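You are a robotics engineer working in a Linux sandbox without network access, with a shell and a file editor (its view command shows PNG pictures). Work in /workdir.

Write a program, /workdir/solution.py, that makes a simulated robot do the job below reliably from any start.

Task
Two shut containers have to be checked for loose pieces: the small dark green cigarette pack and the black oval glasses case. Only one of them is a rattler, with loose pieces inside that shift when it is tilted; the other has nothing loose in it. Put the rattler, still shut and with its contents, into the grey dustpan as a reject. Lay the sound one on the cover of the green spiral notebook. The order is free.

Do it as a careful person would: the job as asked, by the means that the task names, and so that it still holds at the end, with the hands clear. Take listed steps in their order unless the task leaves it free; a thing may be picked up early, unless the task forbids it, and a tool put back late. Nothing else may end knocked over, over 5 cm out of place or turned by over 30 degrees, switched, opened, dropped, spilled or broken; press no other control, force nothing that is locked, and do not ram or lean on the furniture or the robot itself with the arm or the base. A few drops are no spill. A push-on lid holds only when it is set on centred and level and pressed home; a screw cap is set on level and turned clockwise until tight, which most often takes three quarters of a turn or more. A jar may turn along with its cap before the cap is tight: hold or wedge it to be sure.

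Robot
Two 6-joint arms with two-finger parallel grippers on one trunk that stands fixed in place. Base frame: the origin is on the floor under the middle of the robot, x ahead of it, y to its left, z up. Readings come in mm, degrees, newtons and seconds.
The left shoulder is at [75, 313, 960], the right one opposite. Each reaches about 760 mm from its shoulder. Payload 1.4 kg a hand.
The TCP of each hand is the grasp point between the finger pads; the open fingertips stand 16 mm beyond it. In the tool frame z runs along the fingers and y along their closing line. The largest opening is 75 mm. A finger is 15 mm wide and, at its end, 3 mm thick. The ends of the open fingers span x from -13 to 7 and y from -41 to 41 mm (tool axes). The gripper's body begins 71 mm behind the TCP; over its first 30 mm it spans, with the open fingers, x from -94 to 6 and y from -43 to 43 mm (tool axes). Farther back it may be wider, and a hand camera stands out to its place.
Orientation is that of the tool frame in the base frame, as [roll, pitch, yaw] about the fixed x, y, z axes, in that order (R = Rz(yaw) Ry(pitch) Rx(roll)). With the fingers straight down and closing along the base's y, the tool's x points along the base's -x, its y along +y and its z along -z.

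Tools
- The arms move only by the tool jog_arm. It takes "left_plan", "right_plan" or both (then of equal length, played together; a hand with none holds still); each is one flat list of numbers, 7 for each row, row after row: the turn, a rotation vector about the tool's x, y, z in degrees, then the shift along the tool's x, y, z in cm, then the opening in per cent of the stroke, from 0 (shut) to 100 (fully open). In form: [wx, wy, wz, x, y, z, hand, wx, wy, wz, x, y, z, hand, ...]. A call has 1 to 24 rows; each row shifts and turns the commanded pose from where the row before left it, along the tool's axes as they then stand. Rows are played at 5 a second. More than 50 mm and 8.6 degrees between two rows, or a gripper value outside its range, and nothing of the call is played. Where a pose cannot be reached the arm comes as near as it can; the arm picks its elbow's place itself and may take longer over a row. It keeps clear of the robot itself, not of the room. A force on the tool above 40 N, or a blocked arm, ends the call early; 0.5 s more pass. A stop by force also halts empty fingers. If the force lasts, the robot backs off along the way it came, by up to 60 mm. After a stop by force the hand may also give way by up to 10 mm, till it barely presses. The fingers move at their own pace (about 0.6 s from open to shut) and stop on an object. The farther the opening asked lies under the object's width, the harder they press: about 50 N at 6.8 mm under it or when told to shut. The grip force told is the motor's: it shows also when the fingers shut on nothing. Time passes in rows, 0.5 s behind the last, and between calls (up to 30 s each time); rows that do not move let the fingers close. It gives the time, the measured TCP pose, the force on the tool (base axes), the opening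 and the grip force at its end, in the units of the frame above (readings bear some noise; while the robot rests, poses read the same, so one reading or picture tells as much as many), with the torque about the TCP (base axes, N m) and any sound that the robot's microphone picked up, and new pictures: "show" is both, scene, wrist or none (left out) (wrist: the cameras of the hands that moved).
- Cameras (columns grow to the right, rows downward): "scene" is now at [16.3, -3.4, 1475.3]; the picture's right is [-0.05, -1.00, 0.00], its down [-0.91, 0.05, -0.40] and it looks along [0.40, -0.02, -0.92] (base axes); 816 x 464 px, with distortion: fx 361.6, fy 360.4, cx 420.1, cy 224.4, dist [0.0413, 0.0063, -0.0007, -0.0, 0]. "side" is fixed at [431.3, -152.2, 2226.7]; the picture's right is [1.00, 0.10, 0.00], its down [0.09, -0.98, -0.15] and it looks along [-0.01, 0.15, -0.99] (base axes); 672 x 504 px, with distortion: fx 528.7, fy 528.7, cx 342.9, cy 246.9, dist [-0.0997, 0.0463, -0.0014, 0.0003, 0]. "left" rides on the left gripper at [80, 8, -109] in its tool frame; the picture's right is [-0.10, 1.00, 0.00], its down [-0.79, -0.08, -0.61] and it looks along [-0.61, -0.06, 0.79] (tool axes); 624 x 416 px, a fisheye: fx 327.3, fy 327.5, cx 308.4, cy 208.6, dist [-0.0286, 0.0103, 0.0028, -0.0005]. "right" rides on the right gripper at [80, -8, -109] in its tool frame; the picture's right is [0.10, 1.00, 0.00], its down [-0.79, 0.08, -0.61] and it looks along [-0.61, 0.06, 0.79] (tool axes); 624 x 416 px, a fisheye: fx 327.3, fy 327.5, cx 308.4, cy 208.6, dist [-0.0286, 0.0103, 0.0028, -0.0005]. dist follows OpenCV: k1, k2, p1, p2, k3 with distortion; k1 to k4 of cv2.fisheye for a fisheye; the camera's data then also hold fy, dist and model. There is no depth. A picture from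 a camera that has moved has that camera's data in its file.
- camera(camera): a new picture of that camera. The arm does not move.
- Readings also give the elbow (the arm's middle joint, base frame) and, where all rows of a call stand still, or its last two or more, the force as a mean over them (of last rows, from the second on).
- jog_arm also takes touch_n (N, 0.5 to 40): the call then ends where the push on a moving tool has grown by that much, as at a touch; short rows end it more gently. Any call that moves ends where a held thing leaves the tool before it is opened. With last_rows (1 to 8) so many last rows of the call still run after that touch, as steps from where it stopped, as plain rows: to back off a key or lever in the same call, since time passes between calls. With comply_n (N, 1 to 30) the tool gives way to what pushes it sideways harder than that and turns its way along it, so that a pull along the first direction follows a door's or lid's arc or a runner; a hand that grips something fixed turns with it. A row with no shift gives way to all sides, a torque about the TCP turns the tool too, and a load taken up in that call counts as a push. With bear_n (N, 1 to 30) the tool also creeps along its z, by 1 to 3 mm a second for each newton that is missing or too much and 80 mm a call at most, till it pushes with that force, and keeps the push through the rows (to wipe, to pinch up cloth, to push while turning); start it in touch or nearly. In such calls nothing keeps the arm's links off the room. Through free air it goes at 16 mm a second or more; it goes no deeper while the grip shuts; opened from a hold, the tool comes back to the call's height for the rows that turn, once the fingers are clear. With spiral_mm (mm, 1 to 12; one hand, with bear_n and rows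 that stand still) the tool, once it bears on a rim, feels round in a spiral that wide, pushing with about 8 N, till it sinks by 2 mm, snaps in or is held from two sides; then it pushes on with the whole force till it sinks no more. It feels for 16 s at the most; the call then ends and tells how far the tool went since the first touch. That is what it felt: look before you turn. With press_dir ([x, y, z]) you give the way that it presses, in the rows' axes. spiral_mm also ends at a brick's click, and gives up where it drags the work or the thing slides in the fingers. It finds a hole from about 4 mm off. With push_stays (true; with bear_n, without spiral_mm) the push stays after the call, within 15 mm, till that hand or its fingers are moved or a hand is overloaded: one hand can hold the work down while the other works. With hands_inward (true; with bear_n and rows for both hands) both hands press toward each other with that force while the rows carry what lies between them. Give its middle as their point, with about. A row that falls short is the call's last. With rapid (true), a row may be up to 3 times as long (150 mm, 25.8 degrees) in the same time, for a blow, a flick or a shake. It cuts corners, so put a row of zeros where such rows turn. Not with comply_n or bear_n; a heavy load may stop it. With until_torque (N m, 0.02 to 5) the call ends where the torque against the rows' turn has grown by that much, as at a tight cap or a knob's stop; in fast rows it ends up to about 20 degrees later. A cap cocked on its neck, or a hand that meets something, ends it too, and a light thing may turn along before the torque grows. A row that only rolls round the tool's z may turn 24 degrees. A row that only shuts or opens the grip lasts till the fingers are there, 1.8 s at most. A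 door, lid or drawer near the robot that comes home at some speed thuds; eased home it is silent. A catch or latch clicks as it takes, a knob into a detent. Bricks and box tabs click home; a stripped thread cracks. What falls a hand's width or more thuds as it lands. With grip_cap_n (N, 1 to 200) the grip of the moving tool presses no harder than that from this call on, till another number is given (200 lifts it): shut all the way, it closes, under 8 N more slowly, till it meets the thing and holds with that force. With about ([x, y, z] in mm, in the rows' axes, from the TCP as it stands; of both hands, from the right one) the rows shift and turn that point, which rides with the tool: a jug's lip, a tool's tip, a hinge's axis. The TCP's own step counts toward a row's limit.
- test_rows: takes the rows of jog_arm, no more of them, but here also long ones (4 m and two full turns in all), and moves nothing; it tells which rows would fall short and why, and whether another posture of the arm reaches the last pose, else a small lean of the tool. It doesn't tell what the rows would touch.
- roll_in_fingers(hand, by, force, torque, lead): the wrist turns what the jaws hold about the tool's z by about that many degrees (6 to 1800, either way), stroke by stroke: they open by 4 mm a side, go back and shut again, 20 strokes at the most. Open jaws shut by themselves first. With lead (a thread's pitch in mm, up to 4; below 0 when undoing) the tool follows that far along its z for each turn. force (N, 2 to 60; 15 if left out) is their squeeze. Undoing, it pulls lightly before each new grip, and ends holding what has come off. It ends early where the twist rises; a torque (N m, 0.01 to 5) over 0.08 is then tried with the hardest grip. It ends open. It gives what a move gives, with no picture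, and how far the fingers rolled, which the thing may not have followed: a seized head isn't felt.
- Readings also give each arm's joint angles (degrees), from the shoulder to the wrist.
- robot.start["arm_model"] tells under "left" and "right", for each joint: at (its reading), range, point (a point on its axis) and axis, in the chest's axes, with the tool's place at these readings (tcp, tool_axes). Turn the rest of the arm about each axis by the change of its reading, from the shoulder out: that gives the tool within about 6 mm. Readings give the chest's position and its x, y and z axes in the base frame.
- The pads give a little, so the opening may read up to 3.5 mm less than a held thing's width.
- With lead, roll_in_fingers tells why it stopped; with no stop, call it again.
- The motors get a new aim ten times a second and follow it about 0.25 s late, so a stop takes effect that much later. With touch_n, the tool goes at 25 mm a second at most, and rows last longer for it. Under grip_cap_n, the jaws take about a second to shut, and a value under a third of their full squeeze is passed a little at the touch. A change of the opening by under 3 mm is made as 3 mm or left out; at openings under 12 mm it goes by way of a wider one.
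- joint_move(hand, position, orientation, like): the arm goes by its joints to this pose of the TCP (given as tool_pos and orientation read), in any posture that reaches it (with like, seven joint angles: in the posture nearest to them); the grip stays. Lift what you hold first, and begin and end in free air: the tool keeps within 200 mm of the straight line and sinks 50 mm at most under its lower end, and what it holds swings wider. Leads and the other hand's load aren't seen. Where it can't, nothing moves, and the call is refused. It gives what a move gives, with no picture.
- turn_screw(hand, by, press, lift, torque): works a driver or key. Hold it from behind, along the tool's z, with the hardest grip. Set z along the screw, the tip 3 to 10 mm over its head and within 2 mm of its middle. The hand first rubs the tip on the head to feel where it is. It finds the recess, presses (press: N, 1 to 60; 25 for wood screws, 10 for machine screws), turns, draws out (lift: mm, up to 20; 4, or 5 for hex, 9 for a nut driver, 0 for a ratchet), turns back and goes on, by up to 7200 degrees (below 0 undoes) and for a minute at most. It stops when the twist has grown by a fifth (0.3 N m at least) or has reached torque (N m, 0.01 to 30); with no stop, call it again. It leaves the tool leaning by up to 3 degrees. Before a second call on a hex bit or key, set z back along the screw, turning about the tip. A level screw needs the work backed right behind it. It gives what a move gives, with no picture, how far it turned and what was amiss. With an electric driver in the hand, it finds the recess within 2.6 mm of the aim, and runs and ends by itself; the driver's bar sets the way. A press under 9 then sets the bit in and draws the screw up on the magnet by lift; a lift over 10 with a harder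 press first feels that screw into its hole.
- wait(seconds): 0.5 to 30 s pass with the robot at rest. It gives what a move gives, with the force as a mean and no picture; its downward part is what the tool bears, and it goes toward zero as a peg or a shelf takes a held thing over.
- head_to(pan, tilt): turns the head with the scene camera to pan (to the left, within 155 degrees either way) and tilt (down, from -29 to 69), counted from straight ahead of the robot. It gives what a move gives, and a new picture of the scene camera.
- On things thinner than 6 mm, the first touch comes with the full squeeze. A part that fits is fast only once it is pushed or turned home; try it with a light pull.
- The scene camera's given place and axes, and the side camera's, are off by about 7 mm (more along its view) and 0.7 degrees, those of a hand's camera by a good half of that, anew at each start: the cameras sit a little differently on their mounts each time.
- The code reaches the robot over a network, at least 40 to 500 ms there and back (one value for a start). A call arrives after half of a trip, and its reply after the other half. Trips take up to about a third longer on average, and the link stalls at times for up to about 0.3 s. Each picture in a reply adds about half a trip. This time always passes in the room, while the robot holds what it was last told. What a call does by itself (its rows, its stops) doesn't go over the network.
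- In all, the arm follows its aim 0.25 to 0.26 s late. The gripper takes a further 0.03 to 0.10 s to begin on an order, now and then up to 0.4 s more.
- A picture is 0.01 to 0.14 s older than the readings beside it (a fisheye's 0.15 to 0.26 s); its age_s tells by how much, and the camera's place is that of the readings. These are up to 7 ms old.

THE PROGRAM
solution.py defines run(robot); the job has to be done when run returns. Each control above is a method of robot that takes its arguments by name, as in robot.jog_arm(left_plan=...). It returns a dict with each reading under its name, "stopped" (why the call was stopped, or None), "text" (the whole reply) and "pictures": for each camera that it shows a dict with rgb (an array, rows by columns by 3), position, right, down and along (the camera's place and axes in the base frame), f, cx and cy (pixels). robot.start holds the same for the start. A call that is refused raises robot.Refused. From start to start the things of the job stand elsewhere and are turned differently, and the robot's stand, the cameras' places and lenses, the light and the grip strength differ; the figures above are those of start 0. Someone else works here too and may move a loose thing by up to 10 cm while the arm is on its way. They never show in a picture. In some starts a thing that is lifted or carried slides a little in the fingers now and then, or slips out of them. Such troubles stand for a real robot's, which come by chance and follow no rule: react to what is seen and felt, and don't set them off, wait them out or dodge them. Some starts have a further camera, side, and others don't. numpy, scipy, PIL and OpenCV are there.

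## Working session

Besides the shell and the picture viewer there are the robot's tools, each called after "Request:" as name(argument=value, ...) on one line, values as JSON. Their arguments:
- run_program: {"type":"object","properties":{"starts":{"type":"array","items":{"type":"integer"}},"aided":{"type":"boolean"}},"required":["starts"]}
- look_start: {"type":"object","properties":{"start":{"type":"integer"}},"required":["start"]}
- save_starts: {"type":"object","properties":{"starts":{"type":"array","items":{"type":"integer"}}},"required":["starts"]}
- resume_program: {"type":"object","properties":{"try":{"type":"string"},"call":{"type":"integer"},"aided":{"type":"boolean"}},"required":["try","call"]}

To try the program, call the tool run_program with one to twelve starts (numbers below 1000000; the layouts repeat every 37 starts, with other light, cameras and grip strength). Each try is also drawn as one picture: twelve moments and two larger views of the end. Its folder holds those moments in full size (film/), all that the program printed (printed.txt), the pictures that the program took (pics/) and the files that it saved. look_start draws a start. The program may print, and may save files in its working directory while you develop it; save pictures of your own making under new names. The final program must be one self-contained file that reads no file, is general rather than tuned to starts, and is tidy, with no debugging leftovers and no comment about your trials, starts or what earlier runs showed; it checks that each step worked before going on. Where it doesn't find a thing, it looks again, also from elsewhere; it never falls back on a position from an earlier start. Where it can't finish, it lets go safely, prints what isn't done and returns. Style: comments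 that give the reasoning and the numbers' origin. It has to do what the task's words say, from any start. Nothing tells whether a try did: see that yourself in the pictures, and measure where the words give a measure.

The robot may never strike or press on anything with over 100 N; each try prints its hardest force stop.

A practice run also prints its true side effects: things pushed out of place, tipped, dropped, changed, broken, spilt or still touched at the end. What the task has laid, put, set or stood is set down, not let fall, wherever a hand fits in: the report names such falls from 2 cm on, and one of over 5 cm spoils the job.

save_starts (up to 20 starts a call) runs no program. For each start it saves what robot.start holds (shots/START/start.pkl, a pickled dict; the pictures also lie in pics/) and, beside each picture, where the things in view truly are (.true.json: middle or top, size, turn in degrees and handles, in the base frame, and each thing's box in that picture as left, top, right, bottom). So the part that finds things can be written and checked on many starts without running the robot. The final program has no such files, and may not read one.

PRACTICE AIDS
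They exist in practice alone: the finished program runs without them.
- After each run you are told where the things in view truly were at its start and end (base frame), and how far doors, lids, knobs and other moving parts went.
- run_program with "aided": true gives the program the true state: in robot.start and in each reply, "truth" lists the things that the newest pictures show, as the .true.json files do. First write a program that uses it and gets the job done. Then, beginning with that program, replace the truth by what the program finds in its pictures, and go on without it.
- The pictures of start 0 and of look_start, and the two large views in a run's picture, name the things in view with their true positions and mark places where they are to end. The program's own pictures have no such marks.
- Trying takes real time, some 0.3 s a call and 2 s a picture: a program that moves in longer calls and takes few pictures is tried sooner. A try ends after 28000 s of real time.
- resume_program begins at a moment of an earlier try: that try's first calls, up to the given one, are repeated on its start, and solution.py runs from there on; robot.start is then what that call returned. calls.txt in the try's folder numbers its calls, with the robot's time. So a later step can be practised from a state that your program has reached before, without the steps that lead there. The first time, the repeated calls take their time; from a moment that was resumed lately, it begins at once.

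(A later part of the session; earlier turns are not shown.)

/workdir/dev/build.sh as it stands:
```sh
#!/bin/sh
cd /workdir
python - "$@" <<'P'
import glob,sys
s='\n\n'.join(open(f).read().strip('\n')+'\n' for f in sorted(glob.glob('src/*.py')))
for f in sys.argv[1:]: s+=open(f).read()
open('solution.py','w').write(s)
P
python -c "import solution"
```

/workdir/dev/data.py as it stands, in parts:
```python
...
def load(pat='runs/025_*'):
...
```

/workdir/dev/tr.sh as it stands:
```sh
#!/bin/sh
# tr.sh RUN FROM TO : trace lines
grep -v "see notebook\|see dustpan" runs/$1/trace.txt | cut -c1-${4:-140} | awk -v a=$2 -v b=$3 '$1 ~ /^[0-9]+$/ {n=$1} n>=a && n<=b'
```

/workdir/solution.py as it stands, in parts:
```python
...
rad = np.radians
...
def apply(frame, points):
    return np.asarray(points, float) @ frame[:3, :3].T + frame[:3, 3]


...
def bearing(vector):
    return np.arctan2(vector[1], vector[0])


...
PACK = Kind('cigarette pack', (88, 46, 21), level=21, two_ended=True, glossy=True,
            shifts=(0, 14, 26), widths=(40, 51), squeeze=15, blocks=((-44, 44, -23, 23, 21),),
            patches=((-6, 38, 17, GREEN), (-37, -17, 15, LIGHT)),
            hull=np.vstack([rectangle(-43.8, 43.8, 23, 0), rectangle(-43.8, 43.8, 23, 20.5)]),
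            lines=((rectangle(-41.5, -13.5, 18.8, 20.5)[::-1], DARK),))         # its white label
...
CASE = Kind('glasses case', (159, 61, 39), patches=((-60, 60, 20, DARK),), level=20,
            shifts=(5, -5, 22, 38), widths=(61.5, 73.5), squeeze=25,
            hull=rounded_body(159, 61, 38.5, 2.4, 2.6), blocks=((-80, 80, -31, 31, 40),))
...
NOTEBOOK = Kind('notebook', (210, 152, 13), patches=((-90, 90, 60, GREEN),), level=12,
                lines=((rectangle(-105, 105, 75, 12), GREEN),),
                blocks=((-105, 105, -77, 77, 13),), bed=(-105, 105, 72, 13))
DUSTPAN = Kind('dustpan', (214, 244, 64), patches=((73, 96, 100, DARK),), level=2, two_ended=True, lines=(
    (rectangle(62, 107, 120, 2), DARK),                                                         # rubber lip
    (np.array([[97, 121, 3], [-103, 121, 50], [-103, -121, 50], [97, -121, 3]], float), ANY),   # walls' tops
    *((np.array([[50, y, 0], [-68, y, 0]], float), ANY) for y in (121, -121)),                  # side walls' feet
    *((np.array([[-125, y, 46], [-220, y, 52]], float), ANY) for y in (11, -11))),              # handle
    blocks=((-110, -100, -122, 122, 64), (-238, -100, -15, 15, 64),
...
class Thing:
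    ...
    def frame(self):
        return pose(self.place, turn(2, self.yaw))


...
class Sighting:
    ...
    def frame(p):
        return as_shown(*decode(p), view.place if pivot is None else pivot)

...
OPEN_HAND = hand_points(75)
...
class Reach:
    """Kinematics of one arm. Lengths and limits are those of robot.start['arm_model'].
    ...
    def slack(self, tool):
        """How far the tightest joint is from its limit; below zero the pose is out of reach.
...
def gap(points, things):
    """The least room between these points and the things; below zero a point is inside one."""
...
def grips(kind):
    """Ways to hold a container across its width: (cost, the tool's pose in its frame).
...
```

```bash
cd /workdir; cat > dev/t42.py <<'EOF'
# when did a goal (or a laid container) move, by the truth in the log
import sys,pickle,glob,numpy as np
for f in sorted(glob.glob('runs/%s/log.pkl'%sys.argv[1])):
    L=pickle.load(open(f,'rb')); last={}
    for e in L:
        for t in e['r'].get('truth') or []:
            n=t['name']
            if n in ('glasses case','cigarette pack','cigarette pack lid') or 'cover' in n or 'half' in n: continue
            c=np.array(t['centre'])
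            if n in last and np.linalg.norm(c-last[n][0])>2.5:
                s=e.get('side'); 
                print(f.split('/')[1],'call',last[n][1],'->',e['n'],e['ph'],n,(c-last[n][0]).round(),'yaw',t.get('yaw'),s,(e['r'][s+'_tool_pos'],e['r'][s+'_joint angles'][3],e['r'][s+'_width']) if s else '')
            last[n]=(c,e['n'])
EOF
python3 dev/t42.py '04[12]_*'
```

```text
041_start153 call 63 -> 63  cigarette butt [32. 10.  0.] yaw 120.0 right ([417.6, -267.9, 844.2], 112.2, 45.2)
041_start153 call 66 -> 66  cigarette butt [-10. -28.   0.] yaw 75.0 None 
041_start153 call 66 -> 67 lower cigarette butt [10. 28.  0.] yaw 120.0 right ([417.9, -267.9, 789.6], 117.8, 45.2)
041_start153 call 67 -> 67 lower cigarette butt [-10. -28.   0.] yaw 75.0 right ([417.9, -267.9, 789.6], 117.8, 45.2)
041_start153 call 67 -> 68 lower cigarette butt [10. 28.  0.] yaw 120.0 right ([419.7, -267.6, 781.2], 118.0, 45.2)
041_start153 call 68 -> 68 lower cigarette butt [-10. -28.   0.] yaw 75.0 right ([419.7, -267.6, 781.2], 118.0, 45.2)
041_start153 call 68 -> 69 lower cigarette butt [10. 28.  0.] yaw 120.0 right ([418.9, -267.6, 772.0], 118.5, 45.2)
041_start153 call 69 -> 69 lower cigarette butt [-10. -28.   0.] yaw 75.0 right ([418.9, -267.6, 772.0], 118.5, 45.2)
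041_start153 call 69 -> 70 lower cigarette butt [10. 28.  0.] yaw 120.0 right ([421.3, -268.2, 767.4], 118.7, 45.2)
041_start153 call 70 -> 70 lower cigarette butt [-10. -28.   0.] yaw 75.0 right ([421.3, -268.2, 767.4], 118.7, 45.2)
041_start153 call 70 -> 71 lower cigarette butt [10. 28.  0.] yaw 120.0 right ([421.5, -268.0, 766.2], 118.7, 45.2)
041_start153 call 71 -> 71 lower cigarette butt [-10. -28.   0.] yaw 75.0 right ([421.5, -268.0, 766.2], 118.7, 45.2)
041_start153 call 71 -> 72 lower cigarette butt [10. 28.  0.] yaw 120.0 right ([421.5, -267.9, 766.9], 118.6, 45.2)
041_start153 call 72 -> 72 lower cigarette butt [-10. -28.   0.] yaw 75.0 right ([421.5, -267.9, 766.9], 118.6, 45.2)
041_start153 call 72 -> 73  dustpan [1. 4. 0.] yaw 90.0 right ([421.9, -269.0, 766.6], 118.3, 75.0)
041_start153 call 72 -> 73  cigarette butt [10. 28.  0.] yaw 120.0 right ([421.9, -269.0, 766.6], 118.3, 75.0)
041_start153 call 73 -> 73  cigarette butt [-10. -28.   0.] yaw 75.0 right ([421.9, -269.0, 766.6], 118.3, 75.0)
041_start153 call 73 -> 74  cigarette butt [10. 28.  0.] yaw 120.0 right ([417.9, -268.8, 853.5], 110.5, 75.0)
041_start153 call 74 -> 74  cigarette butt [-10. -28.   0.] yaw 75.0 right ([417.9, -268.8, 853.5], 110.5, 75.0)
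041_start160 call 64 -> 64  cigarette butt [32. 10.  0.] yaw 120.0 right ([394.9, -254.4, 849.9], 119.5, 45.2)
041_start160 call 64 -> 65  cigarette butt [-32. -10.   0.] yaw 9.0 None 
041_start160 call 65 -> 65  cigarette butt [32. 10.  0.] yaw 120.0 None 
041_start160 call 65 -> 66  cigarette butt [-32. -10.   0.] yaw 9.0 right ([399.7, -254.6, 801.1], 125.2, 45.2)
041_start160 call 66 -> 66  cigarette butt [32. 10.  0.] yaw 120.0 right ([399.7, -254.6, 801.1], 125.2, 45.2)
041_start160 call 66 -> 67  cigarette butt [-32. -10.   0.] yaw 9.0 None 
041_start160 call 67 -> 67  cigarette butt [32. 10.  0.] yaw 120.0 None 
041_start160 call 67 -> 68 lower cigarette butt [-32. -10.   0.] yaw 9.0 right ([396.8, -256.0, 791.2], 125.5, 45.2)
041_start160 call 68 -> 68 lower cigarette butt [32. 10.  0.] yaw 120.0 right ([396.8, -256.0, 791.2], 125.5, 45.2)
041_start160 call 68 -> 69 lower cigarette butt [-32. -10.   0.] yaw 9.0 right ([397.6, -255.0, 782.4], 125.7, 45.2)
041_start160 call 69 -> 69 lower cigarette butt [32. 10.  0.] yaw 120.0 right ([397.6, -255.0, 782.4], 125.7, 45.2)
041_start160 call 69 -> 70 lower cigarette butt [-32. -10.   0.] yaw 9.0 right ([398.0, -255.3, 773.4], 126.1, 45.2)
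041_start160 call 70 -> 70 lower cigarette butt [32. 10.  0.] yaw 120.0 right ([398.0, -255.3, 773.4], 126.1, 45.2)
041_start160 call 70 -> 71 lower cigarette butt [-32. -10.   0.] yaw 9.0 right ([397.4, -256.1, 767.5], 126.5, 45.2)
041_start160 call 71 -> 71 lower cigarette butt [32. 10.  0.] yaw 120.0 right ([397.4, -256.1, 767.5], 126.5, 45.2)
041_start160 call 71 -> 72 lower cigarette butt [-32. -10.   0.] yaw 9.0 right ([397.5, -256.0, 766.5], 126.7, 45.2)
041_start160 call 72 -> 72 lower cigarette butt [32. 10.  0.] yaw 120.0 right ([397.5, -256.0, 766.5], 126.7, 45.2)
041_start160 call 72 -> 73 lower cigarette butt [-32. -10.   0.] yaw 9.0 right ([397.5, -255.8, 767.3], 126.6, 45.2)
041_start160 call 73 -> 73 lower cigarette butt [32. 10.  0.] yaw 120.0 right ([397.5, -255.8, 767.3], 126.6, 45.2)
041_start160 call 73 -> 74  cigarette butt [-32. -10.   0.] yaw 9.0 right ([397.8, -256.0, 766.3], 126.6, 75.1)
041_start160 call 74 -> 74  cigarette butt [32. 10.  0.] yaw 120.0 right ([397.8, -256.0, 766.3], 126.6, 75.1)
041_start160 call 74 -> 75  cigarette butt [-32. -10.   0.] yaw 9.0 right ([392.4, -257.3, 855.2], 119.1, 75.1)
041_start160 call 75 -> 75  cigarette butt [32. 10.  0.] yaw 120.0 right ([392.4, -257.3, 855.2], 119.1, 75.1)
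041_start161 call 64 -> 64  cigarette butt [32. 10.  0.] yaw 120.0 right ([422.2, -231.5, 846.0], 108.2, 45.6)
041_start161 call 64 -> 65  cigarette butt [-32. -10.   0.] yaw 9.0 None 
041_start161 call 65 -> 65  cigarette butt [32. 10.  0.] yaw 120.0 None 
041_start161 call 65 -> 66  cigarette butt [-32. -10.   0.] yaw 9.0 right ([425.3, -231.4, 795.7], 114.3, 45.6)
041_start161 call 66 -> 66  cigarette butt [32. 10.  0.] yaw 120.0 right ([425.3, -231.4, 795.7], 114.3, 45.6)
041_start161 call 66 -> 67  cigarette butt [-32. -10.   0.] yaw 9.0 None 
041_start161 call 67 -> 67  cigarette butt [32. 10.  0.] yaw 120.0 None 
041_start161 call 67 -> 68 lower cigarette butt [-32. -10.   0.] yaw 9.0 right ([420.8, -231.8, 784.8], 114.6, 45.6)
041_start161 call 68 -> 68 lower cigarette butt [32. 10.  0.] yaw 120.0 right ([420.8, -231.8, 784.8], 114.6, 45.6)
041_start161 call 68 -> 69 lower cigarette butt [-32. -10.   0.] yaw 9.0 right ([424.8, -231.0, 777.7], 114.6, 45.6)
041_start161 call 69 -> 69 lower cigarette butt [32. 10.  0.] yaw 120.0 right ([424.8, -231.0, 777.7], 114.6, 45.6)
041_start161 call 69 -> 70 lower cigarette butt [-32. -10.   0.] yaw 9.0 right ([422.9, -232.2, 768.5], 115.4, 45.6)
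041_start161 call 70 -> 70 lower cigarette butt [32. 10.  0.] yaw 120.0 right ([422.9, -232.2, 768.5], 115.4, 45.6)
041_start161 call 70 -> 71 lower cigarette butt [-32. -10.   0.] yaw 9.0 right ([423.7, -232.1, 762.3], 115.5, 45.6)
041_start161 call 71 -> 71 lower cigarette butt [32. 10.  0.] yaw 120.0 right ([423.7, -232.1, 762.3], 115.5, 45.6)
041_start161 call 71 -> 72 lower cigarette butt [-32. -10.   0.] yaw 9.0 right ([423.7, -231.7, 761.8], 115.5, 45.4)
041_start161 call 72 -> 72 lower cigarette butt [32. 10.  0.] yaw 120.0 right ([423.7, -231.7, 761.8], 115.5, 45.4)
041_start161 call 72 -> 73 lower cigarette butt [-32. -10.   0.] yaw 9.0 right ([423.7, -231.7, 762.3], 115.4, 45.4)
041_start161 call 73 -> 73 lower cigarette butt [32. 10.  0.] yaw 120.0 right ([423.7, -231.7, 762.3], 115.4, 45.4)
041_start161 call 73 -> 74  dustpan [3. 9. 0.] yaw 90.0 right ([425.1, -232.6, 762.6], 115.1, 75.0)
041_start161 call 73 -> 74  cigarette butt [-32. -10.   0.] yaw 9.0 right ([425.1, -232.6, 762.6], 115.1, 75.0)
041_start161 call 74 -> 74  cigarette butt [32. 10.  0.] yaw 120.0 right ([425.1, -232.6, 762.6], 115.1, 75.0)
041_start161 call 74 -> 75  cigarette butt [-32. -10.   0.] yaw 9.0 right ([420.2, -232.9, 848.5], 107.7, 75.0)
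041_start161 call 75 -> 75  cigarette butt [32. 10.  0.] yaw 120.0 right ([420.2, -232.9, 848.5], 107.7, 75.0)
041_start162 call 86 -> 86  cigarette butt [32. 10.  0.] yaw 120.0 right ([467.3, -282.0, 841.0], 119.6, 45.3)
041_start162 call 86 -> 87  cigarette butt [-32. -10.   0.] yaw 9.0 None 
041_start162 call 87 -> 87  cigarette butt [32. 10.  0.] yaw 120.0 None 
041_start162 call 87 -> 88  cigarette butt [-32. -10.   0.] yaw 9.0 right ([463.9, -281.5, 797.7], 125.7, 45.3)
041_start162 call 88 -> 88  cigarette butt [32. 10.  0.] yaw 120.0 right ([463.9, -281.5, 797.7], 125.7, 45.3)
041_start162 call 88 -> 89  cigarette butt [-32. -10.   0.] yaw 9.0 None 
041_start162 call 89 -> 89  cigarette butt [32. 10.  0.] yaw 120.0 None 
041_start162 call 89 -> 90 lower cigarette butt [-32. -10.   0.] yaw 9.0 right ([458.0, -280.5, 784.0], 125.9, 45.3)
041_start162 call 90 -> 90 lower cigarette butt [32. 10.  0.] yaw 120.0 right ([458.0, -280.5, 784.0], 125.9, 45.3)
041_start162 call 90 -> 91 lower cigarette butt [-32. -10.   0.] yaw 9.0 right ([462.7, -280.4, 775.5], 125.7, 45.3)
041_start162 call 91 -> 91 lower cigarette butt [32. 10.  0.] yaw 120.0 right ([462.7, -280.4, 775.5], 125.7, 45.3)
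041_start162 call 91 -> 92 lower cigarette butt [-32. -10.   0.] yaw 9.0 right ([464.4, -279.5, 766.4], 125.6, 45.3)
041_start162 call 92 -> 92 lower cigarette butt [32. 10.  0.] yaw 120.0 right ([464.4, -279.5, 766.4], 125.6, 45.3)
041_start162 call 92 -> 93 lower cigarette butt [-32. -10.   0.] yaw 9.0 right ([470.6, -280.4, 764.9], 125.7, 45.3)
041_start162 call 93 -> 93 lower cigarette butt [32. 10.  0.] yaw 120.0 right ([470.6, -280.4, 764.9], 125.7, 45.3)
041_start162 call 93 -> 94 lower cigarette butt [-32. -10.   0.] yaw 9.0 right ([477.6, -279.7, 763.1], 125.7, 45.3)
041_start162 call 94 -> 94 lower cigarette butt [32. 10.  0.] yaw 120.0 right ([477.6, -279.7, 763.1], 125.7, 45.3)
041_start162 call 94 -> 95 lower cigarette butt [-32. -10.   0.] yaw 9.0 right ([482.2, -279.8, 769.0], 122.4, 45.3)
041_start162 call 95 -> 95 lower cigarette butt [32. 10.  0.] yaw 120.0 right ([482.2, -279.8, 769.0], 122.4, 45.3)
041_start162 call 95 -> 96  cigarette butt [-32. -10.   0.] yaw 9.0 right ([481.5, -279.2, 768.1], 122.4, 75.0)
041_start162 call 96 -> 96  cigarette butt [32. 10.  0.] yaw 120.0 right ([481.5, -279.2, 768.1], 122.4, 75.0)
041_start162 call 96 -> 97  cigarette butt [-32. -10.   0.] yaw 9.0 right ([476.8, -280.8, 853.9], 116.2, 75.0)
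041_start162 call 97 -> 97  cigarette butt [32. 10.  0.] yaw 120.0 right ([476.8, -280.8, 853.9], 116.2, 75.0)
041_start165 call 62 -> 62  cigarette butt [32. 10.  0.] yaw 120.0 right ([397.4, -236.5, 863.7], 117.7, 45.2)
041_start165 call 62 -> 63  cigarette butt [-32. -10.   0.] yaw 9.0 None 
041_start165 call 63 -> 63  cigarette butt [32. 10.  0.] yaw 120.0 None 
041_start165 call 63 -> 64  cigarette butt [-32. -10.   0.] yaw 9.0 right ([399.6, -235.4, 814.4], 124.7, 45.2)
041_start165 call 64 -> 64  cigarette butt [32. 10.  0.] yaw 120.0 right ([399.6, -235.4, 814.4], 124.7, 45.2)
041_start165 call 64 -> 65  cigarette butt [-32. -10.   0.] yaw 9.0 None 
041_start165 call 65 -> 65  cigarette butt [32. 10.  0.] yaw 120.0 None 
041_start165 call 65 -> 66 lower cigarette butt [-32. -10.   0.] yaw 9.0 right ([397.2, -237.0, 804.6], 124.9, 45.2)
041_start165 call 66 -> 66 lower cigarette butt [32. 10.  0.] yaw 120.0 right ([397.2, -237.0, 804.6], 124.9, 45.2)
041_start165 call 66 -> 67 lower cigarette butt [-32. -10.   0.] yaw 9.0 right ([398.7, -235.7, 796.0], 125.1, 45.2)
041_start165 call 67 -> 67 lower cigarette butt [32. 10.  0.] yaw 120.0 right ([398.7, -235.7, 796.0], 125.1, 45.2)
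041_start165 call 67 -> 68 lower cigarette butt [-32. -10.   0.] yaw 9.0 right ([397.9, -235.7, 787.3], 125.7, 45.2)
041_start165 call 68 -> 68 lower cigarette butt [32. 10.  0.] yaw 120.0 right ([397.9, -235.7, 787.3], 125.7, 45.2)
041_start165 call 68 -> 69 lower cigarette butt [-32. -10.   0.] yaw 9.0 right ([399.6, -235.6, 783.3], 126.1, 45.2)
041_start165 call 69 -> 69 lower cigarette butt [32. 10.  0.] yaw 120.0 right ([399.6, -235.6, 783.3], 126.1, 45.2)
041_start165 call 69 -> 70 lower cigarette butt [-32. -10.   0.] yaw 9.0 right ([399.8, -235.8, 780.5], 126.7, 45.2)
041_start165 call 70 -> 70 lower cigarette butt [32. 10.  0.] yaw 120.0 right ([399.8, -235.8, 780.5], 126.7, 45.2)
041_start165 call 70 -> 71 lower cigarette butt [-32. -10.   0.] yaw 9.0 right ([399.5, -236.0, 781.8], 126.6, 45.2)
041_start165 call 71 -> 71 lower cigarette butt [32. 10.  0.] yaw 120.0 right ([399.5, -236.0, 781.8], 126.6, 45.2)
041_start165 call 71 -> 72  cigarette butt [-32. -10.   0.] yaw 9.0 right ([397.6, -236.4, 778.0], 126.6, 75.0)
041_start165 call 72 -> 72  cigarette butt [32. 10.  0.] yaw 120.0 right ([397.6, -236.4, 778.0], 126.6, 75.0)
041_start165 call 72 -> 73  cigarette butt [-32. -10.   0.] yaw 9.0 right ([395.8, -237.5, 870.0], 117.0, 75.0)
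041_start165 call 73 -> 73  cigarette butt [32. 10.  0.] yaw 120.0 right ([395.8, -237.5, 870.0], 117.0, 75.0)
041_start165 call 73 -> 77 pick_up cigarette butt [-32. -10.   0.] yaw 9.0 right ([382.8, -227.0, 836.2], 125.5, 75.0)
041_start165 call 78 -> 78 pick_up cigarette butt [32. 10.  0.] yaw 120.0 right ([389.4, -231.7, 799.8], 124.6, 75.0)
041_start165 call 78 -> 79 pick_up cigarette butt [-32. -10.   0.] yaw 9.0 right ([407.0, -233.2, 770.1], 125.3, 75.0)
041_start165 call 79 -> 79 pick_up cigarette butt [32. 10.  0.] yaw 120.0 right ([407.0, -233.2, 770.1], 125.3, 75.0)
041_start165 call 79 -> 80 pick_up cigarette butt [-32. -10.   0.] yaw 9.0 right ([405.8, -233.8, 770.5], 125.3, 75.0)
041_start165 call 80 -> 80 pick_up cigarette butt [32. 10.  0.] yaw 120.0 right ([405.8, -233.8, 770.5], 125.3, 75.0)
041_start165 call 80 -> 81 pick_up cigarette butt [-32. -10.   0.] yaw 9.0 right ([404.4, -234.2, 770.4], 125.2, 45.6)
041_start165 call 81 -> 81 pick_up cigarette butt [32. 10.  0.] yaw 120.0 right ([404.4, -234.2, 770.4], 125.2, 45.6)
041_start165 call 81 -> 82 pick_up cigarette butt [-32. -10.   0.] yaw 9.0 None 
041_start165 call 82 -> 82 pick_up cigarette butt [32. 10.  0.] yaw 120.0 None 
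041_start165 call 82 -> 83 pick_up cigarette butt [-32. -10.   0.] yaw 9.0 right ([400.8, -235.1, 860.5], 117.2, 45.4)
041_start165 call 83 -> 83 pick_up cigarette butt [32. 10.  0.] yaw 120.0 right ([400.8, -235.1, 860.5], 117.2, 45.4)
041_start165 call 83 -> 84  cigarette butt [-32. -10.   0.] yaw 9.0 right ([405.0, -240.6, 851.7], 117.6, 45.4)
041_start165 call 84 -> 84  cigarette butt [32. 10.  0.] yaw 120.0 right ([405.0, -240.6, 851.7], 117.6, 45.4)
041_start165 call 84 -> 85  cigarette butt [-32. -10.   0.] yaw 9.0 right ([399.6, -241.8, 847.8], 117.9, 45.4)
041_start165 call 85 -> 85  cigarette butt [32. 10.  0.] yaw 120.0 right ([399.6, -241.8, 847.8], 117.9, 45.4)
041_start165 call 85 -> 86  cigarette butt [-32. -10.   0.] yaw 9.0 right ([398.3, -242.8, 848.0], 118.2, 45.4)
041_start165 call 86 -> 86  cigarette butt [32. 10.  0.] yaw 120.0 right ([398.3, -242.8, 848.0], 118.2, 45.4)
041_start165 call 86 -> 87  cigarette butt [-32. -10.   0.] yaw 9.0 right ([400.4, -246.3, 855.8], 118.1, 45.4)
041_start165 call 87 -> 87  cigarette butt [32. 10.  0.] yaw 120.0 right ([400.4, -246.3, 855.8], 118.1, 45.4)
041_start165 call 87 -> 88  cigarette butt [-32. -10.   0.] yaw 9.0 None 
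041_start165 call 88 -> 88  cigarette butt [32. 10.  0.] yaw 120.0 None 
041_start165 call 88 -> 89  cigarette butt [-32. -10.   0.] yaw 9.0 right ([397.0, -244.3, 812.0], 126.4, 45.4)
041_start165 call 89 -> 89  cigarette butt [32. 10.  0.] yaw 120.0 right ([397.0, -244.3, 812.0], 126.4, 45.4)
041_start165 call 89 -> 90  cigarette butt [-32. -10.   0.] yaw 9.0 None 
041_start165 call 90 -> 90  cigarette butt [32. 10.  0.] yaw 120.0 None 
041_start165 call 90 -> 91 lower cigarette butt [-32. -10.   0.] yaw 9.0 right ([392.0, -244.4, 802.7], 127.2, 45.4)
041_start165 call 91 -> 91 lower cigarette butt [32. 10.  0.] yaw 120.0 right ([392.0, -244.4, 802.7], 127.2, 45.4)
< truncated lines 141-383 >
...start174 call 64 -> 64 lower cigarette butt [32. 10.  0.] yaw 120.0 right ([475.0, -228.9, 784.4], 100.7, 45.3)
042_start174 call 64 -> 65 lower cigarette butt [-32. -10.   0.] yaw 9.0 right ([481.5, -227.5, 777.4], 100.0, 45.3)
042_start174 call 65 -> 65 lower cigarette butt [32. 10.  0.] yaw 120.0 right ([481.5, -227.5, 777.4], 100.0, 45.3)
042_start174 call 65 -> 66 lower cigarette butt [-32. -10.   0.] yaw 9.0 right ([480.9, -227.7, 770.0], 100.6, 45.3)
042_start174 call 66 -> 66 lower cigarette butt [32. 10.  0.] yaw 120.0 right ([480.9, -227.7, 770.0], 100.6, 45.3)
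042_start174 call 66 -> 67 lower cigarette butt [-32. -10.   0.] yaw 9.0 right ([479.8, -227.9, 765.9], 100.8, 45.3)
042_start174 call 67 -> 67 lower cigarette butt [32. 10.  0.] yaw 120.0 right ([479.8, -227.9, 765.9], 100.8, 45.3)
042_start174 call 67 -> 68 lower cigarette butt [-32. -10.   0.] yaw 9.0 right ([479.8, -228.1, 765.4], 100.8, 45.3)
042_start174 call 68 -> 68 lower cigarette butt [32. 10.  0.] yaw 120.0 right ([479.8, -228.1, 765.4], 100.8, 45.3)
042_start174 call 68 -> 69 lower cigarette butt [-32. -10.   0.] yaw 9.0 right ([479.9, -228.0, 766.1], 100.7, 45.3)
042_start174 call 69 -> 69 lower cigarette butt [32. 10.  0.] yaw 120.0 right ([479.9, -228.0, 766.1], 100.7, 45.3)
042_start174 call 69 -> 70  cigarette butt [-32. -10.   0.] yaw 9.0 right ([480.0, -227.4, 766.3], 100.7, 75.0)
042_start174 call 70 -> 70  cigarette butt [32. 10.  0.] yaw 120.0 right ([480.0, -227.4, 766.3], 100.7, 75.0)
042_start174 call 70 -> 71  cigarette butt [-32. -10.   0.] yaw 9.0 right ([475.5, -228.6, 850.5], 93.2, 75.0)
042_start174 call 71 -> 71  cigarette butt [32. 10.  0.] yaw 120.0 right ([475.5, -228.6, 850.5], 93.2, 75.0)
042_start175 call 81 -> 81  cigarette butt [ 22. -18.   0.] yaw 75.0 right ([448.2, -402.6, 843.9], 100.8, 45.6)
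042_start175 call 81 -> 82  cigarette butt [-22.  18.   0.] yaw 9.0 None 
042_start175 call 82 -> 82  cigarette butt [ 22. -18.   0.] yaw 75.0 None 
042_start175 call 82 -> 83  cigarette butt [-22.  18.   0.] yaw 9.0 right ([456.6, -407.1, 790.9], 102.9, 45.6)
042_start175 call 83 -> 83  cigarette butt [ 22. -18.   0.] yaw 75.0 right ([456.6, -407.1, 790.9], 102.9, 45.6)
042_start175 call 83 -> 84  cigarette butt [-22.  18.   0.] yaw 9.0 None 
042_start175 call 84 -> 84  cigarette butt [ 22. -18.   0.] yaw 75.0 None 
042_start175 call 84 -> 85 lower cigarette butt [-22.  18.   0.] yaw 9.0 right ([448.5, -406.5, 780.4], 105.9, 45.6)
042_start175 call 85 -> 85 lower cigarette butt [ 22. -18.   0.] yaw 75.0 right ([448.5, -406.5, 780.4], 105.9, 45.6)
042_start175 call 85 -> 86 lower cigarette butt [-22.  18.   0.] yaw 9.0 right ([447.8, -406.6, 771.2], 106.1, 45.6)
042_start175 call 86 -> 86 lower cigarette butt [ 22. -18.   0.] yaw 75.0 right ([447.8, -406.6, 771.2], 106.1, 45.6)
042_start175 call 86 -> 87 lower cigarette butt [-22.  18.   0.] yaw 9.0 right ([448.0, -406.2, 763.4], 106.1, 45.6)
042_start175 call 87 -> 87 lower cigarette butt [ 22. -18.   0.] yaw 75.0 right ([448.0, -406.2, 763.4], 106.1, 45.6)
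042_start175 call 87 -> 88 lower cigarette butt [-22.  18.   0.] yaw 9.0 right ([448.5, -406.4, 763.0], 106.1, 45.6)
042_start175 call 88 -> 88 lower cigarette butt [ 22. -18.   0.] yaw 75.0 right ([448.5, -406.4, 763.0], 106.1, 45.6)
042_start175 call 88 -> 89 lower cigarette butt [-22.  18.   0.] yaw 9.0 right ([448.5, -406.7, 763.5], 106.1, 45.6)
042_start175 call 89 -> 89 lower cigarette butt [ 22. -18.   0.] yaw 75.0 right ([448.5, -406.7, 763.5], 106.1, 45.6)
042_start175 call 89 -> 90  dustpan [ 5. 10.  0.] yaw 79.0 right ([448.9, -407.7, 763.8], 106.1, 74.4)
042_start175 call 89 -> 90  cigarette butt [-22.  18.   0.] yaw 9.0 right ([448.9, -407.7, 763.8], 106.1, 74.4)
042_start175 call 90 -> 90  cigarette butt [ 22. -18.   0.] yaw 75.0 right ([448.9, -407.7, 763.8], 106.1, 74.4)
042_start175 call 90 -> 91  cigarette butt [-22.  18.   0.] yaw 9.0 right ([446.2, -405.8, 852.6], 98.8, 74.4)
042_start175 call 91 -> 91  cigarette butt [ 22. -18.   0.] yaw 75.0 right ([446.2, -405.8, 852.6], 98.8, 74.4)
042_start176 call 47 -> 48  dustpan [-26. -28.   0.] yaw -81.0 left ([443.0, -66.9, 827.9], 82.4, 45.4)
042_start176 call 48 -> 49  dustpan [ 2. -4.  0.] yaw -82.0 left ([450.6, -74.8, 849.2], 81.1, 45.4)
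042_start176 call 64 -> 65  dustpan [-6. -2.  0.] yaw -82.0 left ([327.3, -286.9, 762.8], 33.8, 75.0)
042_start177 call 101 -> 102  dustpan [ 1. 12.  0.] yaw -98.0 right ([480.0, -221.5, 770.0], 103.8, 74.9)
042_start177 call 102 -> 102  cigarette butt [32. 10.  0.] yaw 120.0 right ([480.0, -221.5, 770.0], 103.8, 74.9)
042_start177 call 102 -> 103  cigarette butt [-32. -10.   0.] yaw 9.0 right ([472.6, -223.5, 852.0], 97.1, 74.9)
042_start178 call 180 -> 180  cigarette butt [32. 10.  0.] yaw 120.0 right ([477.0, -220.7, 837.6], 96.1, 45.0)
042_start178 call 180 -> 181  cigarette butt [-32. -10.   0.] yaw 9.0 None 
042_start178 call 181 -> 181  cigarette butt [32. 10.  0.] yaw 120.0 None 
042_start178 call 181 -> 182  cigarette butt [-32. -10.   0.] yaw 9.0 right ([480.3, -220.3, 802.6], 101.1, 45.0)
042_start178 call 182 -> 182  cigarette butt [32. 10.  0.] yaw 120.0 right ([480.3, -220.3, 802.6], 101.1, 45.0)
042_start178 call 182 -> 183  cigarette butt [-32. -10.   0.] yaw 9.0 None 
042_start178 call 183 -> 183  cigarette butt [32. 10.  0.] yaw 120.0 None 
042_start178 call 183 -> 184 lower cigarette butt [-32. -10.   0.] yaw 9.0 right ([478.0, -221.9, 794.0], 101.3, 45.0)
042_start178 call 184 -> 184 lower cigarette butt [32. 10.  0.] yaw 120.0 right ([478.0, -221.9, 794.0], 101.3, 45.0)
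042_start178 call 184 -> 185 lower cigarette butt [-32. -10.   0.] yaw 9.0 right ([476.6, -221.8, 783.4], 101.5, 45.0)
042_start178 call 185 -> 185 lower cigarette butt [32. 10.  0.] yaw 120.0 right ([476.6, -221.8, 783.4], 101.5, 45.0)
042_start178 call 185 -> 186 lower cigarette butt [-32. -10.   0.] yaw 9.0 right ([480.4, -222.7, 775.8], 101.7, 45.0)
042_start178 call 186 -> 186 lower cigarette butt [32. 10.  0.] yaw 120.0 right ([480.4, -222.7, 775.8], 101.7, 45.0)
042_start178 call 186 -> 187 lower cigarette butt [-32. -10.   0.] yaw 9.0 right ([480.2, -222.1, 773.8], 101.8, 45.2)
042_start178 call 187 -> 187 lower cigarette butt [32. 10.  0.] yaw 120.0 right ([480.2, -222.1, 773.8], 101.8, 45.2)
042_start178 call 187 -> 188 lower cigarette butt [-32. -10.   0.] yaw 9.0 right ([481.7, -221.8, 770.4], 101.9, 45.2)
042_start178 call 188 -> 188 lower cigarette butt [32. 10.  0.] yaw 120.0 right ([481.7, -221.8, 770.4], 101.9, 45.2)
042_start178 call 188 -> 189 lower cigarette butt [-32. -10.   0.] yaw 9.0 right ([481.4, -222.7, 771.3], 101.7, 45.2)
042_start178 call 189 -> 189 lower cigarette butt [32. 10.  0.] yaw 120.0 right ([481.4, -222.7, 771.3], 101.7, 45.2)
042_start178 call 189 -> 190  cigarette butt [-32. -10.   0.] yaw 9.0 right ([481.6, -221.8, 771.5], 101.7, 74.9)
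042_start178 call 190 -> 190  cigarette butt [32. 10.  0.] yaw 120.0 right ([481.6, -221.8, 771.5], 101.7, 74.9)
042_start178 call 190 -> 191  cigarette butt [-32. -10.   0.] yaw 9.0 right ([476.5, -222.7, 855.4], 93.2, 74.9)
042_start178 call 191 -> 191  cigarette butt [32. 10.  0.] yaw 120.0 right ([476.5, -222.7, 855.4], 93.2, 74.9)
042_start179 call 68 -> 68  cigarette butt [32. 10.  0.] yaw 120.0 right ([426.1, -216.1, 843.7], 111.6, 45.4)
042_start179 call 68 -> 69  cigarette butt [-32. -10.   0.] yaw 9.0 None 
042_start179 call 69 -> 69  cigarette butt [32. 10.  0.] yaw 120.0 None 
042_start179 call 69 -> 70  cigarette butt [-32. -10.   0.] yaw 9.0 right ([428.9, -215.8, 800.4], 116.7, 45.4)
042_start179 call 70 -> 70  cigarette butt [32. 10.  0.] yaw 120.0 right ([428.9, -215.8, 800.4], 116.7, 45.4)
042_start179 call 70 -> 71  cigarette butt [-32. -10.   0.] yaw 9.0 None 
042_start179 call 71 -> 71  cigarette butt [32. 10.  0.] yaw 120.0 None 
042_start179 call 71 -> 72 lower cigarette butt [-32. -10.   0.] yaw 9.0 right ([425.8, -216.3, 790.4], 116.8, 45.4)
042_start179 call 72 -> 72 lower cigarette butt [32. 10.  0.] yaw 120.0 right ([425.8, -216.3, 790.4], 116.8, 45.4)
042_start179 call 72 -> 73 lower cigarette butt [-32. -10.   0.] yaw 9.0 right ([427.8, -216.1, 781.8], 116.9, 45.4)
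042_start179 call 73 -> 73 lower cigarette butt [32. 10.  0.] yaw 120.0 right ([427.8, -216.1, 781.8], 116.9, 45.4)
042_start179 call 73 -> 74 lower cigarette butt [-32. -10.   0.] yaw 9.0 right ([428.4, -215.9, 772.7], 117.2, 45.4)
042_start179 call 74 -> 74 lower cigarette butt [32. 10.  0.] yaw 120.0 right ([428.4, -215.9, 772.7], 117.2, 45.4)
042_start179 call 74 -> 75 lower cigarette butt [-32. -10.   0.] yaw 9.0 right ([428.3, -215.7, 766.9], 117.7, 45.4)
042_start179 call 75 -> 75 lower cigarette butt [32. 10.  0.] yaw 120.0 right ([428.3, -215.7, 766.9], 117.7, 45.4)
042_start179 call 75 -> 76 lower cigarette butt [-32. -10.   0.] yaw 9.0 right ([428.3, -215.7, 766.0], 117.7, 45.4)
042_start179 call 76 -> 76 lower cigarette butt [32. 10.  0.] yaw 120.0 right ([428.3, -215.7, 766.0], 117.7, 45.4)
042_start179 call 76 -> 77 lower cigarette butt [-32. -10.   0.] yaw 9.0 right ([428.0, -215.2, 766.7], 117.7, 45.4)
042_start179 call 77 -> 77 lower cigarette butt [32. 10.  0.] yaw 120.0 right ([428.0, -215.2, 766.7], 117.7, 45.4)
042_start179 call 77 -> 78  dustpan [ 0. -7.  0.] yaw 90.0 right ([431.3, -214.0, 767.5], 117.6, 75.0)
042_start179 call 77 -> 78  cigarette butt [-32. -10.   0.] yaw 9.0 right ([431.3, -214.0, 767.5], 117.6, 75.0)
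042_start179 call 78 -> 78  cigarette butt [32. 10.  0.] yaw 120.0 right ([431.3, -214.0, 767.5], 117.6, 75.0)
042_start179 call 78 -> 79  cigarette butt [-32. -10.   0.] yaw 9.0 right ([422.6, -217.2, 852.6], 110.4, 75.0)
042_start179 call 79 -> 79  cigarette butt [32. 10.  0.] yaw 120.0 right ([422.6, -217.2, 852.6], 110.4, 75.0)
042_start180 call 66 -> 66  cigarette butt [32. 10.  0.] yaw 120.0 right ([393.0, -266.2, 852.3], 130.1, 45.8)
042_start180 call 66 -> 67  cigarette butt [-32. -10.   0.] yaw 9.0 None 
042_start180 call 67 -> 67  cigarette butt [32. 10.  0.] yaw 120.0 None 
042_start180 call 67 -> 68  cigarette butt [-32. -10.   0.] yaw 9.0 right ([390.0, -269.4, 803.8], 137.3, 45.8)
042_start180 call 68 -> 68  cigarette butt [32. 10.  0.] yaw 120.0 right ([390.0, -269.4, 803.8], 137.3, 45.8)
042_start180 call 68 -> 69  cigarette butt [-32. -10.   0.] yaw 9.0 None 
042_start180 call 69 -> 69  cigarette butt [32. 10.  0.] yaw 120.0 None 
042_start180 call 69 -> 70 lower cigarette butt [-32. -10.   0.] yaw 9.0 right ([388.0, -269.3, 792.4], 137.4, 45.8)
042_start180 call 70 -> 70 lower cigarette butt [32. 10.  0.] yaw 120.0 right ([388.0, -269.3, 792.4], 137.4, 45.8)
042_start180 call 70 -> 71 lower cigarette butt [-32. -10.   0.] yaw 9.0 right ([390.1, -268.1, 784.1], 137.5, 45.8)
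042_start180 call 71 -> 71 lower cigarette butt [32. 10.  0.] yaw 120.0 right ([390.1, -268.1, 784.1], 137.5, 45.8)
042_start180 call 71 -> 72 lower cigarette butt [-32. -10.   0.] yaw 9.0 right ([393.1, -266.9, 776.8], 137.8, 45.8)
042_start180 call 72 -> 72 lower cigarette butt [32. 10.  0.] yaw 120.0 right ([393.1, -266.9, 776.8], 137.8, 45.8)
042_start180 call 72 -> 73 lower cigarette butt [-32. -10.   0.] yaw 9.0 right ([390.8, -267.2, 768.5], 138.9, 45.8)
042_start180 call 73 -> 73 lower cigarette butt [32. 10.  0.] yaw 120.0 right ([390.8, -267.2, 768.5], 138.9, 45.8)
042_start180 call 73 -> 74 lower cigarette butt [-32. -10.   0.] yaw 9.0 right ([393.2, -267.8, 767.1], 138.7, 45.8)
042_start180 call 74 -> 74 lower cigarette butt [32. 10.  0.] yaw 120.0 right ([393.2, -267.8, 767.1], 138.7, 45.8)
042_start180 call 74 -> 75 lower dustpan [16. -2.  0.] yaw 85.0 right ([406.9, -269.7, 766.8], 138.5, 45.8)
042_start180 call 74 -> 75 lower cigarette butt [-32. -10.   0.] yaw 9.0 right ([406.9, -269.7, 766.8], 138.5, 45.8)
042_start180 call 75 -> 75 lower cigarette butt [32. 10.  0.] yaw 120.0 right ([406.9, -269.7, 766.8], 138.5, 45.8)
042_start180 call 75 -> 76 lower cigarette butt [-32. -10.   0.] yaw 9.0 right ([409.0, -270.6, 768.3], 135.1, 45.8)
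042_start180 call 76 -> 76 lower cigarette butt [32. 10.  0.] yaw 120.0 right ([409.0, -270.6, 768.3], 135.1, 45.8)
042_start180 call 76 -> 77  cigarette butt [-32. -10.   0.] yaw 9.0 right ([409.2, -270.3, 769.0], 135.0, 74.8)
042_start180 call 77 -> 77  cigarette butt [32. 10.  0.] yaw 120.0 right ([409.2, -270.3, 769.0], 135.0, 74.8)
042_start180 call 77 -> 78  cigarette butt [-32. -10.   0.] yaw 9.0 right ([399.9, -272.6, 856.0], 127.3, 74.8)
042_start180 call 78 -> 78  cigarette butt [32. 10.  0.] yaw 120.0 right ([399.9, -272.6, 856.0], 127.3, 74.8)
042_start182 call 83 -> 83  cigarette butt [ 22. -18.   0.] yaw 75.0 right ([425.1, -376.4, 844.3], 109.4, 45.4)
042_start182 call 83 -> 84  cigarette butt [-22.  18.   0.] yaw 9.0 None 
042_start182 call 84 -> 84  cigarette butt [ 22. -18.   0.] yaw 75.0 None 
042_start182 call 84 -> 85  cigarette butt [-22.  18.   0.] yaw 9.0 right ([428.1, -376.5, 791.1], 115.0, 45.4)
042_start182 call 85 -> 85  cigarette butt [ 22. -18.   0.] yaw 75.0 right ([428.1, -376.5, 791.1], 115.0, 45.4)
042_start182 call 85 -> 86  cigarette butt [-22.  18.   0.] yaw 9.0 None 
042_start182 call 86 -> 86  cigarette butt [ 22. -18.   0.] yaw 75.0 None 
042_start182 call 86 -> 87 lower cigarette butt [-22.  18.   0.] yaw 9.0 right ([422.8, -376.4, 780.4], 115.5, 45.4)
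042_start182 call 87 -> 87 lower cigarette butt [ 22. -18.   0.] yaw 75.0 right ([422.8, -376.4, 780.4], 115.5, 45.4)
042_start182 call 87 -> 88 lower cigarette butt [-22.  18.   0.] yaw 9.0 right ([424.1, -376.0, 771.0], 115.5, 45.4)
042_start182 call 88 -> 88 lower cigarette butt [ 22. -18.   0.] yaw 75.0 right ([424.1, -376.0, 771.0], 115.5, 45.4)
042_start182 call 88 -> 89 lower cigarette butt [-22.  18.   0.] yaw 9.0 right ([429.0, -377.8, 764.2], 115.6, 45.4)
042_start182 call 89 -> 89 lower cigarette butt [ 22. -18.   0.] yaw 75.0 right ([429.0, -377.8, 764.2], 115.6, 45.4)
042_start182 call 89 -> 90 lower cigarette butt [-22.  18.   0.] yaw 9.0 right ([428.8, -378.2, 762.3], 115.9, 45.4)
042_start182 call 90 -> 90 lower cigarette butt [ 22. -18.   0.] yaw 75.0 right ([428.8, -378.2, 762.3], 115.9, 45.4)
042_start182 call 90 -> 91 lower cigarette butt [-22.  18.   0.] yaw 9.0 right ([428.8, -378.2, 762.6], 115.8, 45.4)
042_start182 call 91 -> 91 lower cigarette butt [ 22. -18.   0.] yaw 75.0 right ([428.8, -378.2, 762.6], 115.8, 45.4)
042_start182 call 91 -> 92  cigarette butt [-22.  18.   0.] yaw 9.0 right ([430.6, -379.6, 763.0], 115.0, 75.1)
042_start182 call 92 -> 92  cigarette butt [ 22. -18.   0.] yaw 75.0 right ([430.6, -379.6, 763.0], 115.0, 75.1)
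042_start182 call 92 -> 93  cigarette butt [-22.  18.   0.] yaw 9.0 right ([422.9, -377.8, 849.7], 108.0, 75.1)
042_start182 call 93 -> 93  cigarette butt [ 22. -18.   0.] yaw 75.0 right ([422.9, -377.8, 849.7], 108.0, 75.1)
```

```bash
cd /workdir; sed -i "s/if n in ('glasses case','cigarette pack','cigarette pack lid') or 'cover' in n or 'half' in n: continue/if n not in ('dustpan','notebook'): continue/" dev/t42.py; grep -n "force\|!!" runs/042_start177/trace.txt | cut -c1-220; cat runs/042_start181/printed.txt | uniq -c; grep -n "!!\|plan\|==" runs/042_start181/trace.txt | cut -c1-140 | head -40
```

```text
46:!! pick_up the glasses case has been moved
69:31 l t77.5 n6 at[409 135 763] err[0 0 0] e124 F[1 -1 -1] w74.9 g0 T[423 107 763] t1  stopped in row 6 (left hand): the force on the tool passed its limit at 40 N (the readings are from after the stop); the commanded p
70:!! pick_up left arm: stopped in row 6 (left hand): the force on the tool passed its limit at 40 N (the readings are from after the stop); the commanded pose is now the measured one
      1 Looking again: the glasses case has been moved.
      1 Tilted the glasses case: nothing was heard or felt.
      1 Looking again: left arm: the cigarette pack is no longer in the fingers.
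      1 Tilted the cigarette pack: nothing was heard or felt.
      1 Looking again: right arm: the cigarette pack is no longer in the fingers.
      9 Looking again: no arm can take the cigarette pack to the dustpan.
      1 Not done: the cigarette pack is not set down at its goal.
1:== survey
8:== pull_in pack [637 380 743] 118
17:== survey
23:   plan left lean 20 shift 5 case [576 119 757] 180
24:== pick_up case [384 225 744] 96
31:!! pick_up the glasses case has been moved
32:== recover
34:== survey
40:   plan left lean 20 shift 5 case [575 119 748] 179
41:== pick_up case [422 280 735] 96
67:== lower case [572 118 751] 179
76:== survey
82:   plan left lean 20 shift 0 pack [381 92 738] 75
83:== pick_up pack [558 352 738] 117
96:!! pick_up left arm: the cigarette pack is no longer in the fingers
97:== recover
98:== survey
107:   plan left lean 20 shift 0 pack [383 93 748] 75
108:== pick_up pack [562 354 748] 116
136:== lower pack [382 95 748] 75
146:== survey
152:   plan right lean 20 shift 0 pack [421 -189 745] 13
153:== pick_up pack [377 105 743] 74
165:== recover
166:== survey
175:== recover
176:== survey
184:== recover
185:== survey
193:== recover
194:== survey
202:== recover
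203:== survey
211:== recover
212:== survey
220:== recover
221:== survey
229:== recover
230:== survey
238:== recover
```

```bash
cd /workdir; sh dev/tr.sh 042_start177 24 32 130; echo; sed -n 152,174p runs/042_start181/trace.txt | cut -c1-140; ls runs/042_start181/pics | tail -32 | grep png | head -4; ls runs/042_start181/pics | grep scene.png | head -12
```

```text
25 l t69.2 n12 at[393 212 826] err[1 0 3] e128 F[-5 -2 2] w74.9 g0 T[421 107 763] t1  
   see case [421 102 744] 103  q0.86 s1.00 [1.2 -0.8] TRUE [421 107 763] -74.0 t1
   strap 0.77
26 l t70.7 n3 at[394 188 803] err[-2 2 1] e127 F[-4 1 1] w74.9 g0 T[421 107 763] t1  
   see case [421 103 747] 103  q0.62 s1.00 [1.0 -0.3] TRUE [421 107 763] -74.0 t1
   strap 0.82
27 l t72.1 n3 at[406 162 789] err[1 -0 5] e127 F[-0 1 2] w74.9 g0 T[421 107 763] t1  
   see case [424 101 745] 107  q0.53 s1.00 [-0.6 -1.4] TRUE [421 107 763] -74.0 t1
   strap 0.14
28 l t73.2 n1 at[402 160 782] err[1 -0 3] e128 F[1 -0 2] w74.9 g0 T[421 107 763] t1  
29 l t74.8 n5 at[404 145 762] err[-2 3 9] e128 F[-9 5 11] w74.9 g0 T[421 107 763] t1  
30 l t75.6 n1 at[404 145 762] err[-2 3 1] e127 F[-3 3 2] w74.9 g0 T[421 107 763] t1  
31 l t77.5 n6 at[409 135 763] err[0 0 0] e124 F[1 -1 -1] w74.9 g0 T[423 107 763] t1  stopped in row 6 (left hand): the force on th
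!! pick_up left arm: stopped in row 6 (left hand): the force on the tool passed its limit at 40 N (the readings are from after the
== recover
32 l t79.3 n6 at[406 136 861] err[-3 2 -7] e116 F[-5 0 -2] w74.9 g0 T[417 105 763] t15  
== survey

   plan right lean 20 shift 0 pack [421 -189 745] 13
== pick_up pack [377 105 743] 74
79 r t202.3 n16 at[364 50 865] err[2 -5 5] e81 F[-1 -0 2] w75.0 g0 T[382 90 753] t0  
   see pack [380 110 752] 74  q0.82 s1.00 [-1.4 1.4] TRUE [382 90 753] -15.0 t0
80 r t204.6 n4 at[373 90 827] err[2 -5 7] e73 F[-4 -5 0] w75.0 g0 T[382 90 753] t0  
   see pack [377 111 752] 74  q0.90 s1.00 [-1.3 1.2] TRUE [382 90 753] -15.0 t0
81 r t206.6 n3 at[373 100 795] err[1 -6 5] e72 F[-4 -5 2] w75.0 g0 T[382 90 753] t0  
   see pack [376 111 751] 74  q0.99 s1.00 [-1.7 1.5] TRUE [382 90 753] -15.0 t0
82 r t209.0 n5 at[375 108 767] err[0 -8 10] e71 F[-7 -8 3] w75.0 g0 T[382 90 753] t0  
83 r t210.2 n1 at[377 110 770] err[2 -7 4] e70 F[-3 -5 1] w75.0 g0 T[382 90 753] t0  
84 r t213.7 n3 at[378 114 769] err[3 -3 4] e70 F[2 2 1] w45.9 g16 T[383 89 754] t0  
85 r t215.4 n4 at[376 110 854] err[1 -6 -7] e61 F[-0 -1 -3] w45.9 g15 T[381 87 835] t3  
87 r t220.3 n8 at[426 -186 848] err[-0 0 -0] e111 F[-1 -1 0] w0.0 g23 T[490 -65 753] t0  
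== recover
== survey
88 r t223.5 n10 at[150 -570 1000] err[3 -2 -4] e87 F[1 -4 1] w74.4 g0 T[490 -65 753] t0  
   see pack [486 -53 743] 47  q0.72 s1.00 [0.0 0.0] TRUE [490 -65 753] -44.0 t0
   see pack [486 -54 743] 48 UPSET21 q0.68 s1.00 [0.0 0.0] TRUE [490 -65 753] -44.0 t0
   see pack [499 -65 743] 124 UPSET46 q0.64 s1.00 [0.0 0.0] TRUE [490 -65 753] -44.0 t0
   see pack [490 64 743] -16 UPSET88 q0.47 s1.00 [0.0 0.0] TRUE [490 -65 753] -44.0 t0
   see case [586 128 743] 179  q0.88 s1.00 [0.0 0.0] TRUE [581 118 776] 179.0 t1
   see notebook [571 131 743] -1  q0.96 s1.00 [0.0 0.0] TRUE [580 120 749] 90.0 t0
   see dustpan [421 -208 743] -92  q0.83 s1.00 [0.0 0.0] TRUE [432 -154 775] -91.0 t0
089_scene.png
100_scene.png
101_right.png
102_right.png
000_scene.png
004_scene.png
015_scene.png
022_scene.png
040_scene.png
042_scene.png
053_scene.png
069_scene.png
087_scene.png
089_scene.png
100_scene.png
113_scene.png
```

```bash
cd /workdir; sh dev/build.sh dev/tail.py; cat > dev/t43.py <<'EOF'
import sys,numpy as np
sys.path.insert(0,'/workdir'); import solution as S
from solution import *
T=lambda k,x,y,a,z=743: Thing(k,np.array([x,y,z],float),rad(a))
pack=T(PACK,486,-53,47); others=[T(CASE,586,128,179,756),T(NOTEBOOK,571,131,-1),T(DUSTPAN,421,-208,-92)]
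for side in ('left','right'):
    arm=Reach(side)
    for c,g in grips(PACK):
        tool=pack.frame@g
        print(side,'end',np.degrees(bearing(g[:3,1])).round(),'lean',np.degrees(np.arccos(-g[2,2])).round(),'x',g[0,3].round(),'slack',np.degrees(arm.slack(tool)).round(),'gap',round(gap(apply(tool,OPEN_HAND),others))) if arm.slack(tool)>-0.1 else 0
EOF
python3 dev/t43.py
```

```text
right end 90.0 lean 0.0 x -14.0 slack 8.0 gap -10
right end 90.0 lean 0.0 x -26.0 slack 17.0 gap -12
right end 90.0 lean 10.0 x 0.0 slack 27.0 gap -4
right end 90.0 lean 10.0 x -14.0 slack 34.0 gap -13
right end 90.0 lean 10.0 x -26.0 slack 40.0 gap -13
right end 90.0 lean 20.0 x 0.0 slack 47.0 gap -8
right end 90.0 lean 20.0 x -14.0 slack 52.0 gap -13
right end 90.0 lean 20.0 x -26.0 slack 56.0 gap -14
right end 90.0 lean 28.0 x 0.0 slack 59.0 gap -10
right end 90.0 lean 28.0 x -14.0 slack 64.0 gap -11
right end 90.0 lean 28.0 x -26.0 slack 67.0 gap -15
right end 90.0 lean 35.0 x 0.0 slack 68.0 gap -12
right end 90.0 lean 35.0 x -14.0 slack 66.0 gap -9
right end 90.0 lean 35.0 x -26.0 slack 62.0 gap -15
right end 90.0 lean 40.0 x 0.0 slack 64.0 gap -13
right end 90.0 lean 40.0 x -14.0 slack 60.0 gap -8
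right end 90.0 lean 40.0 x -26.0 slack 57.0 gap -15
right end 90.0 lean 45.0 x 0.0 slack 59.0 gap -14
right end 90.0 lean 45.0 x -14.0 slack 55.0 gap -8
right end 90.0 lean 45.0 x -26.0 slack 52.0 gap -14
```

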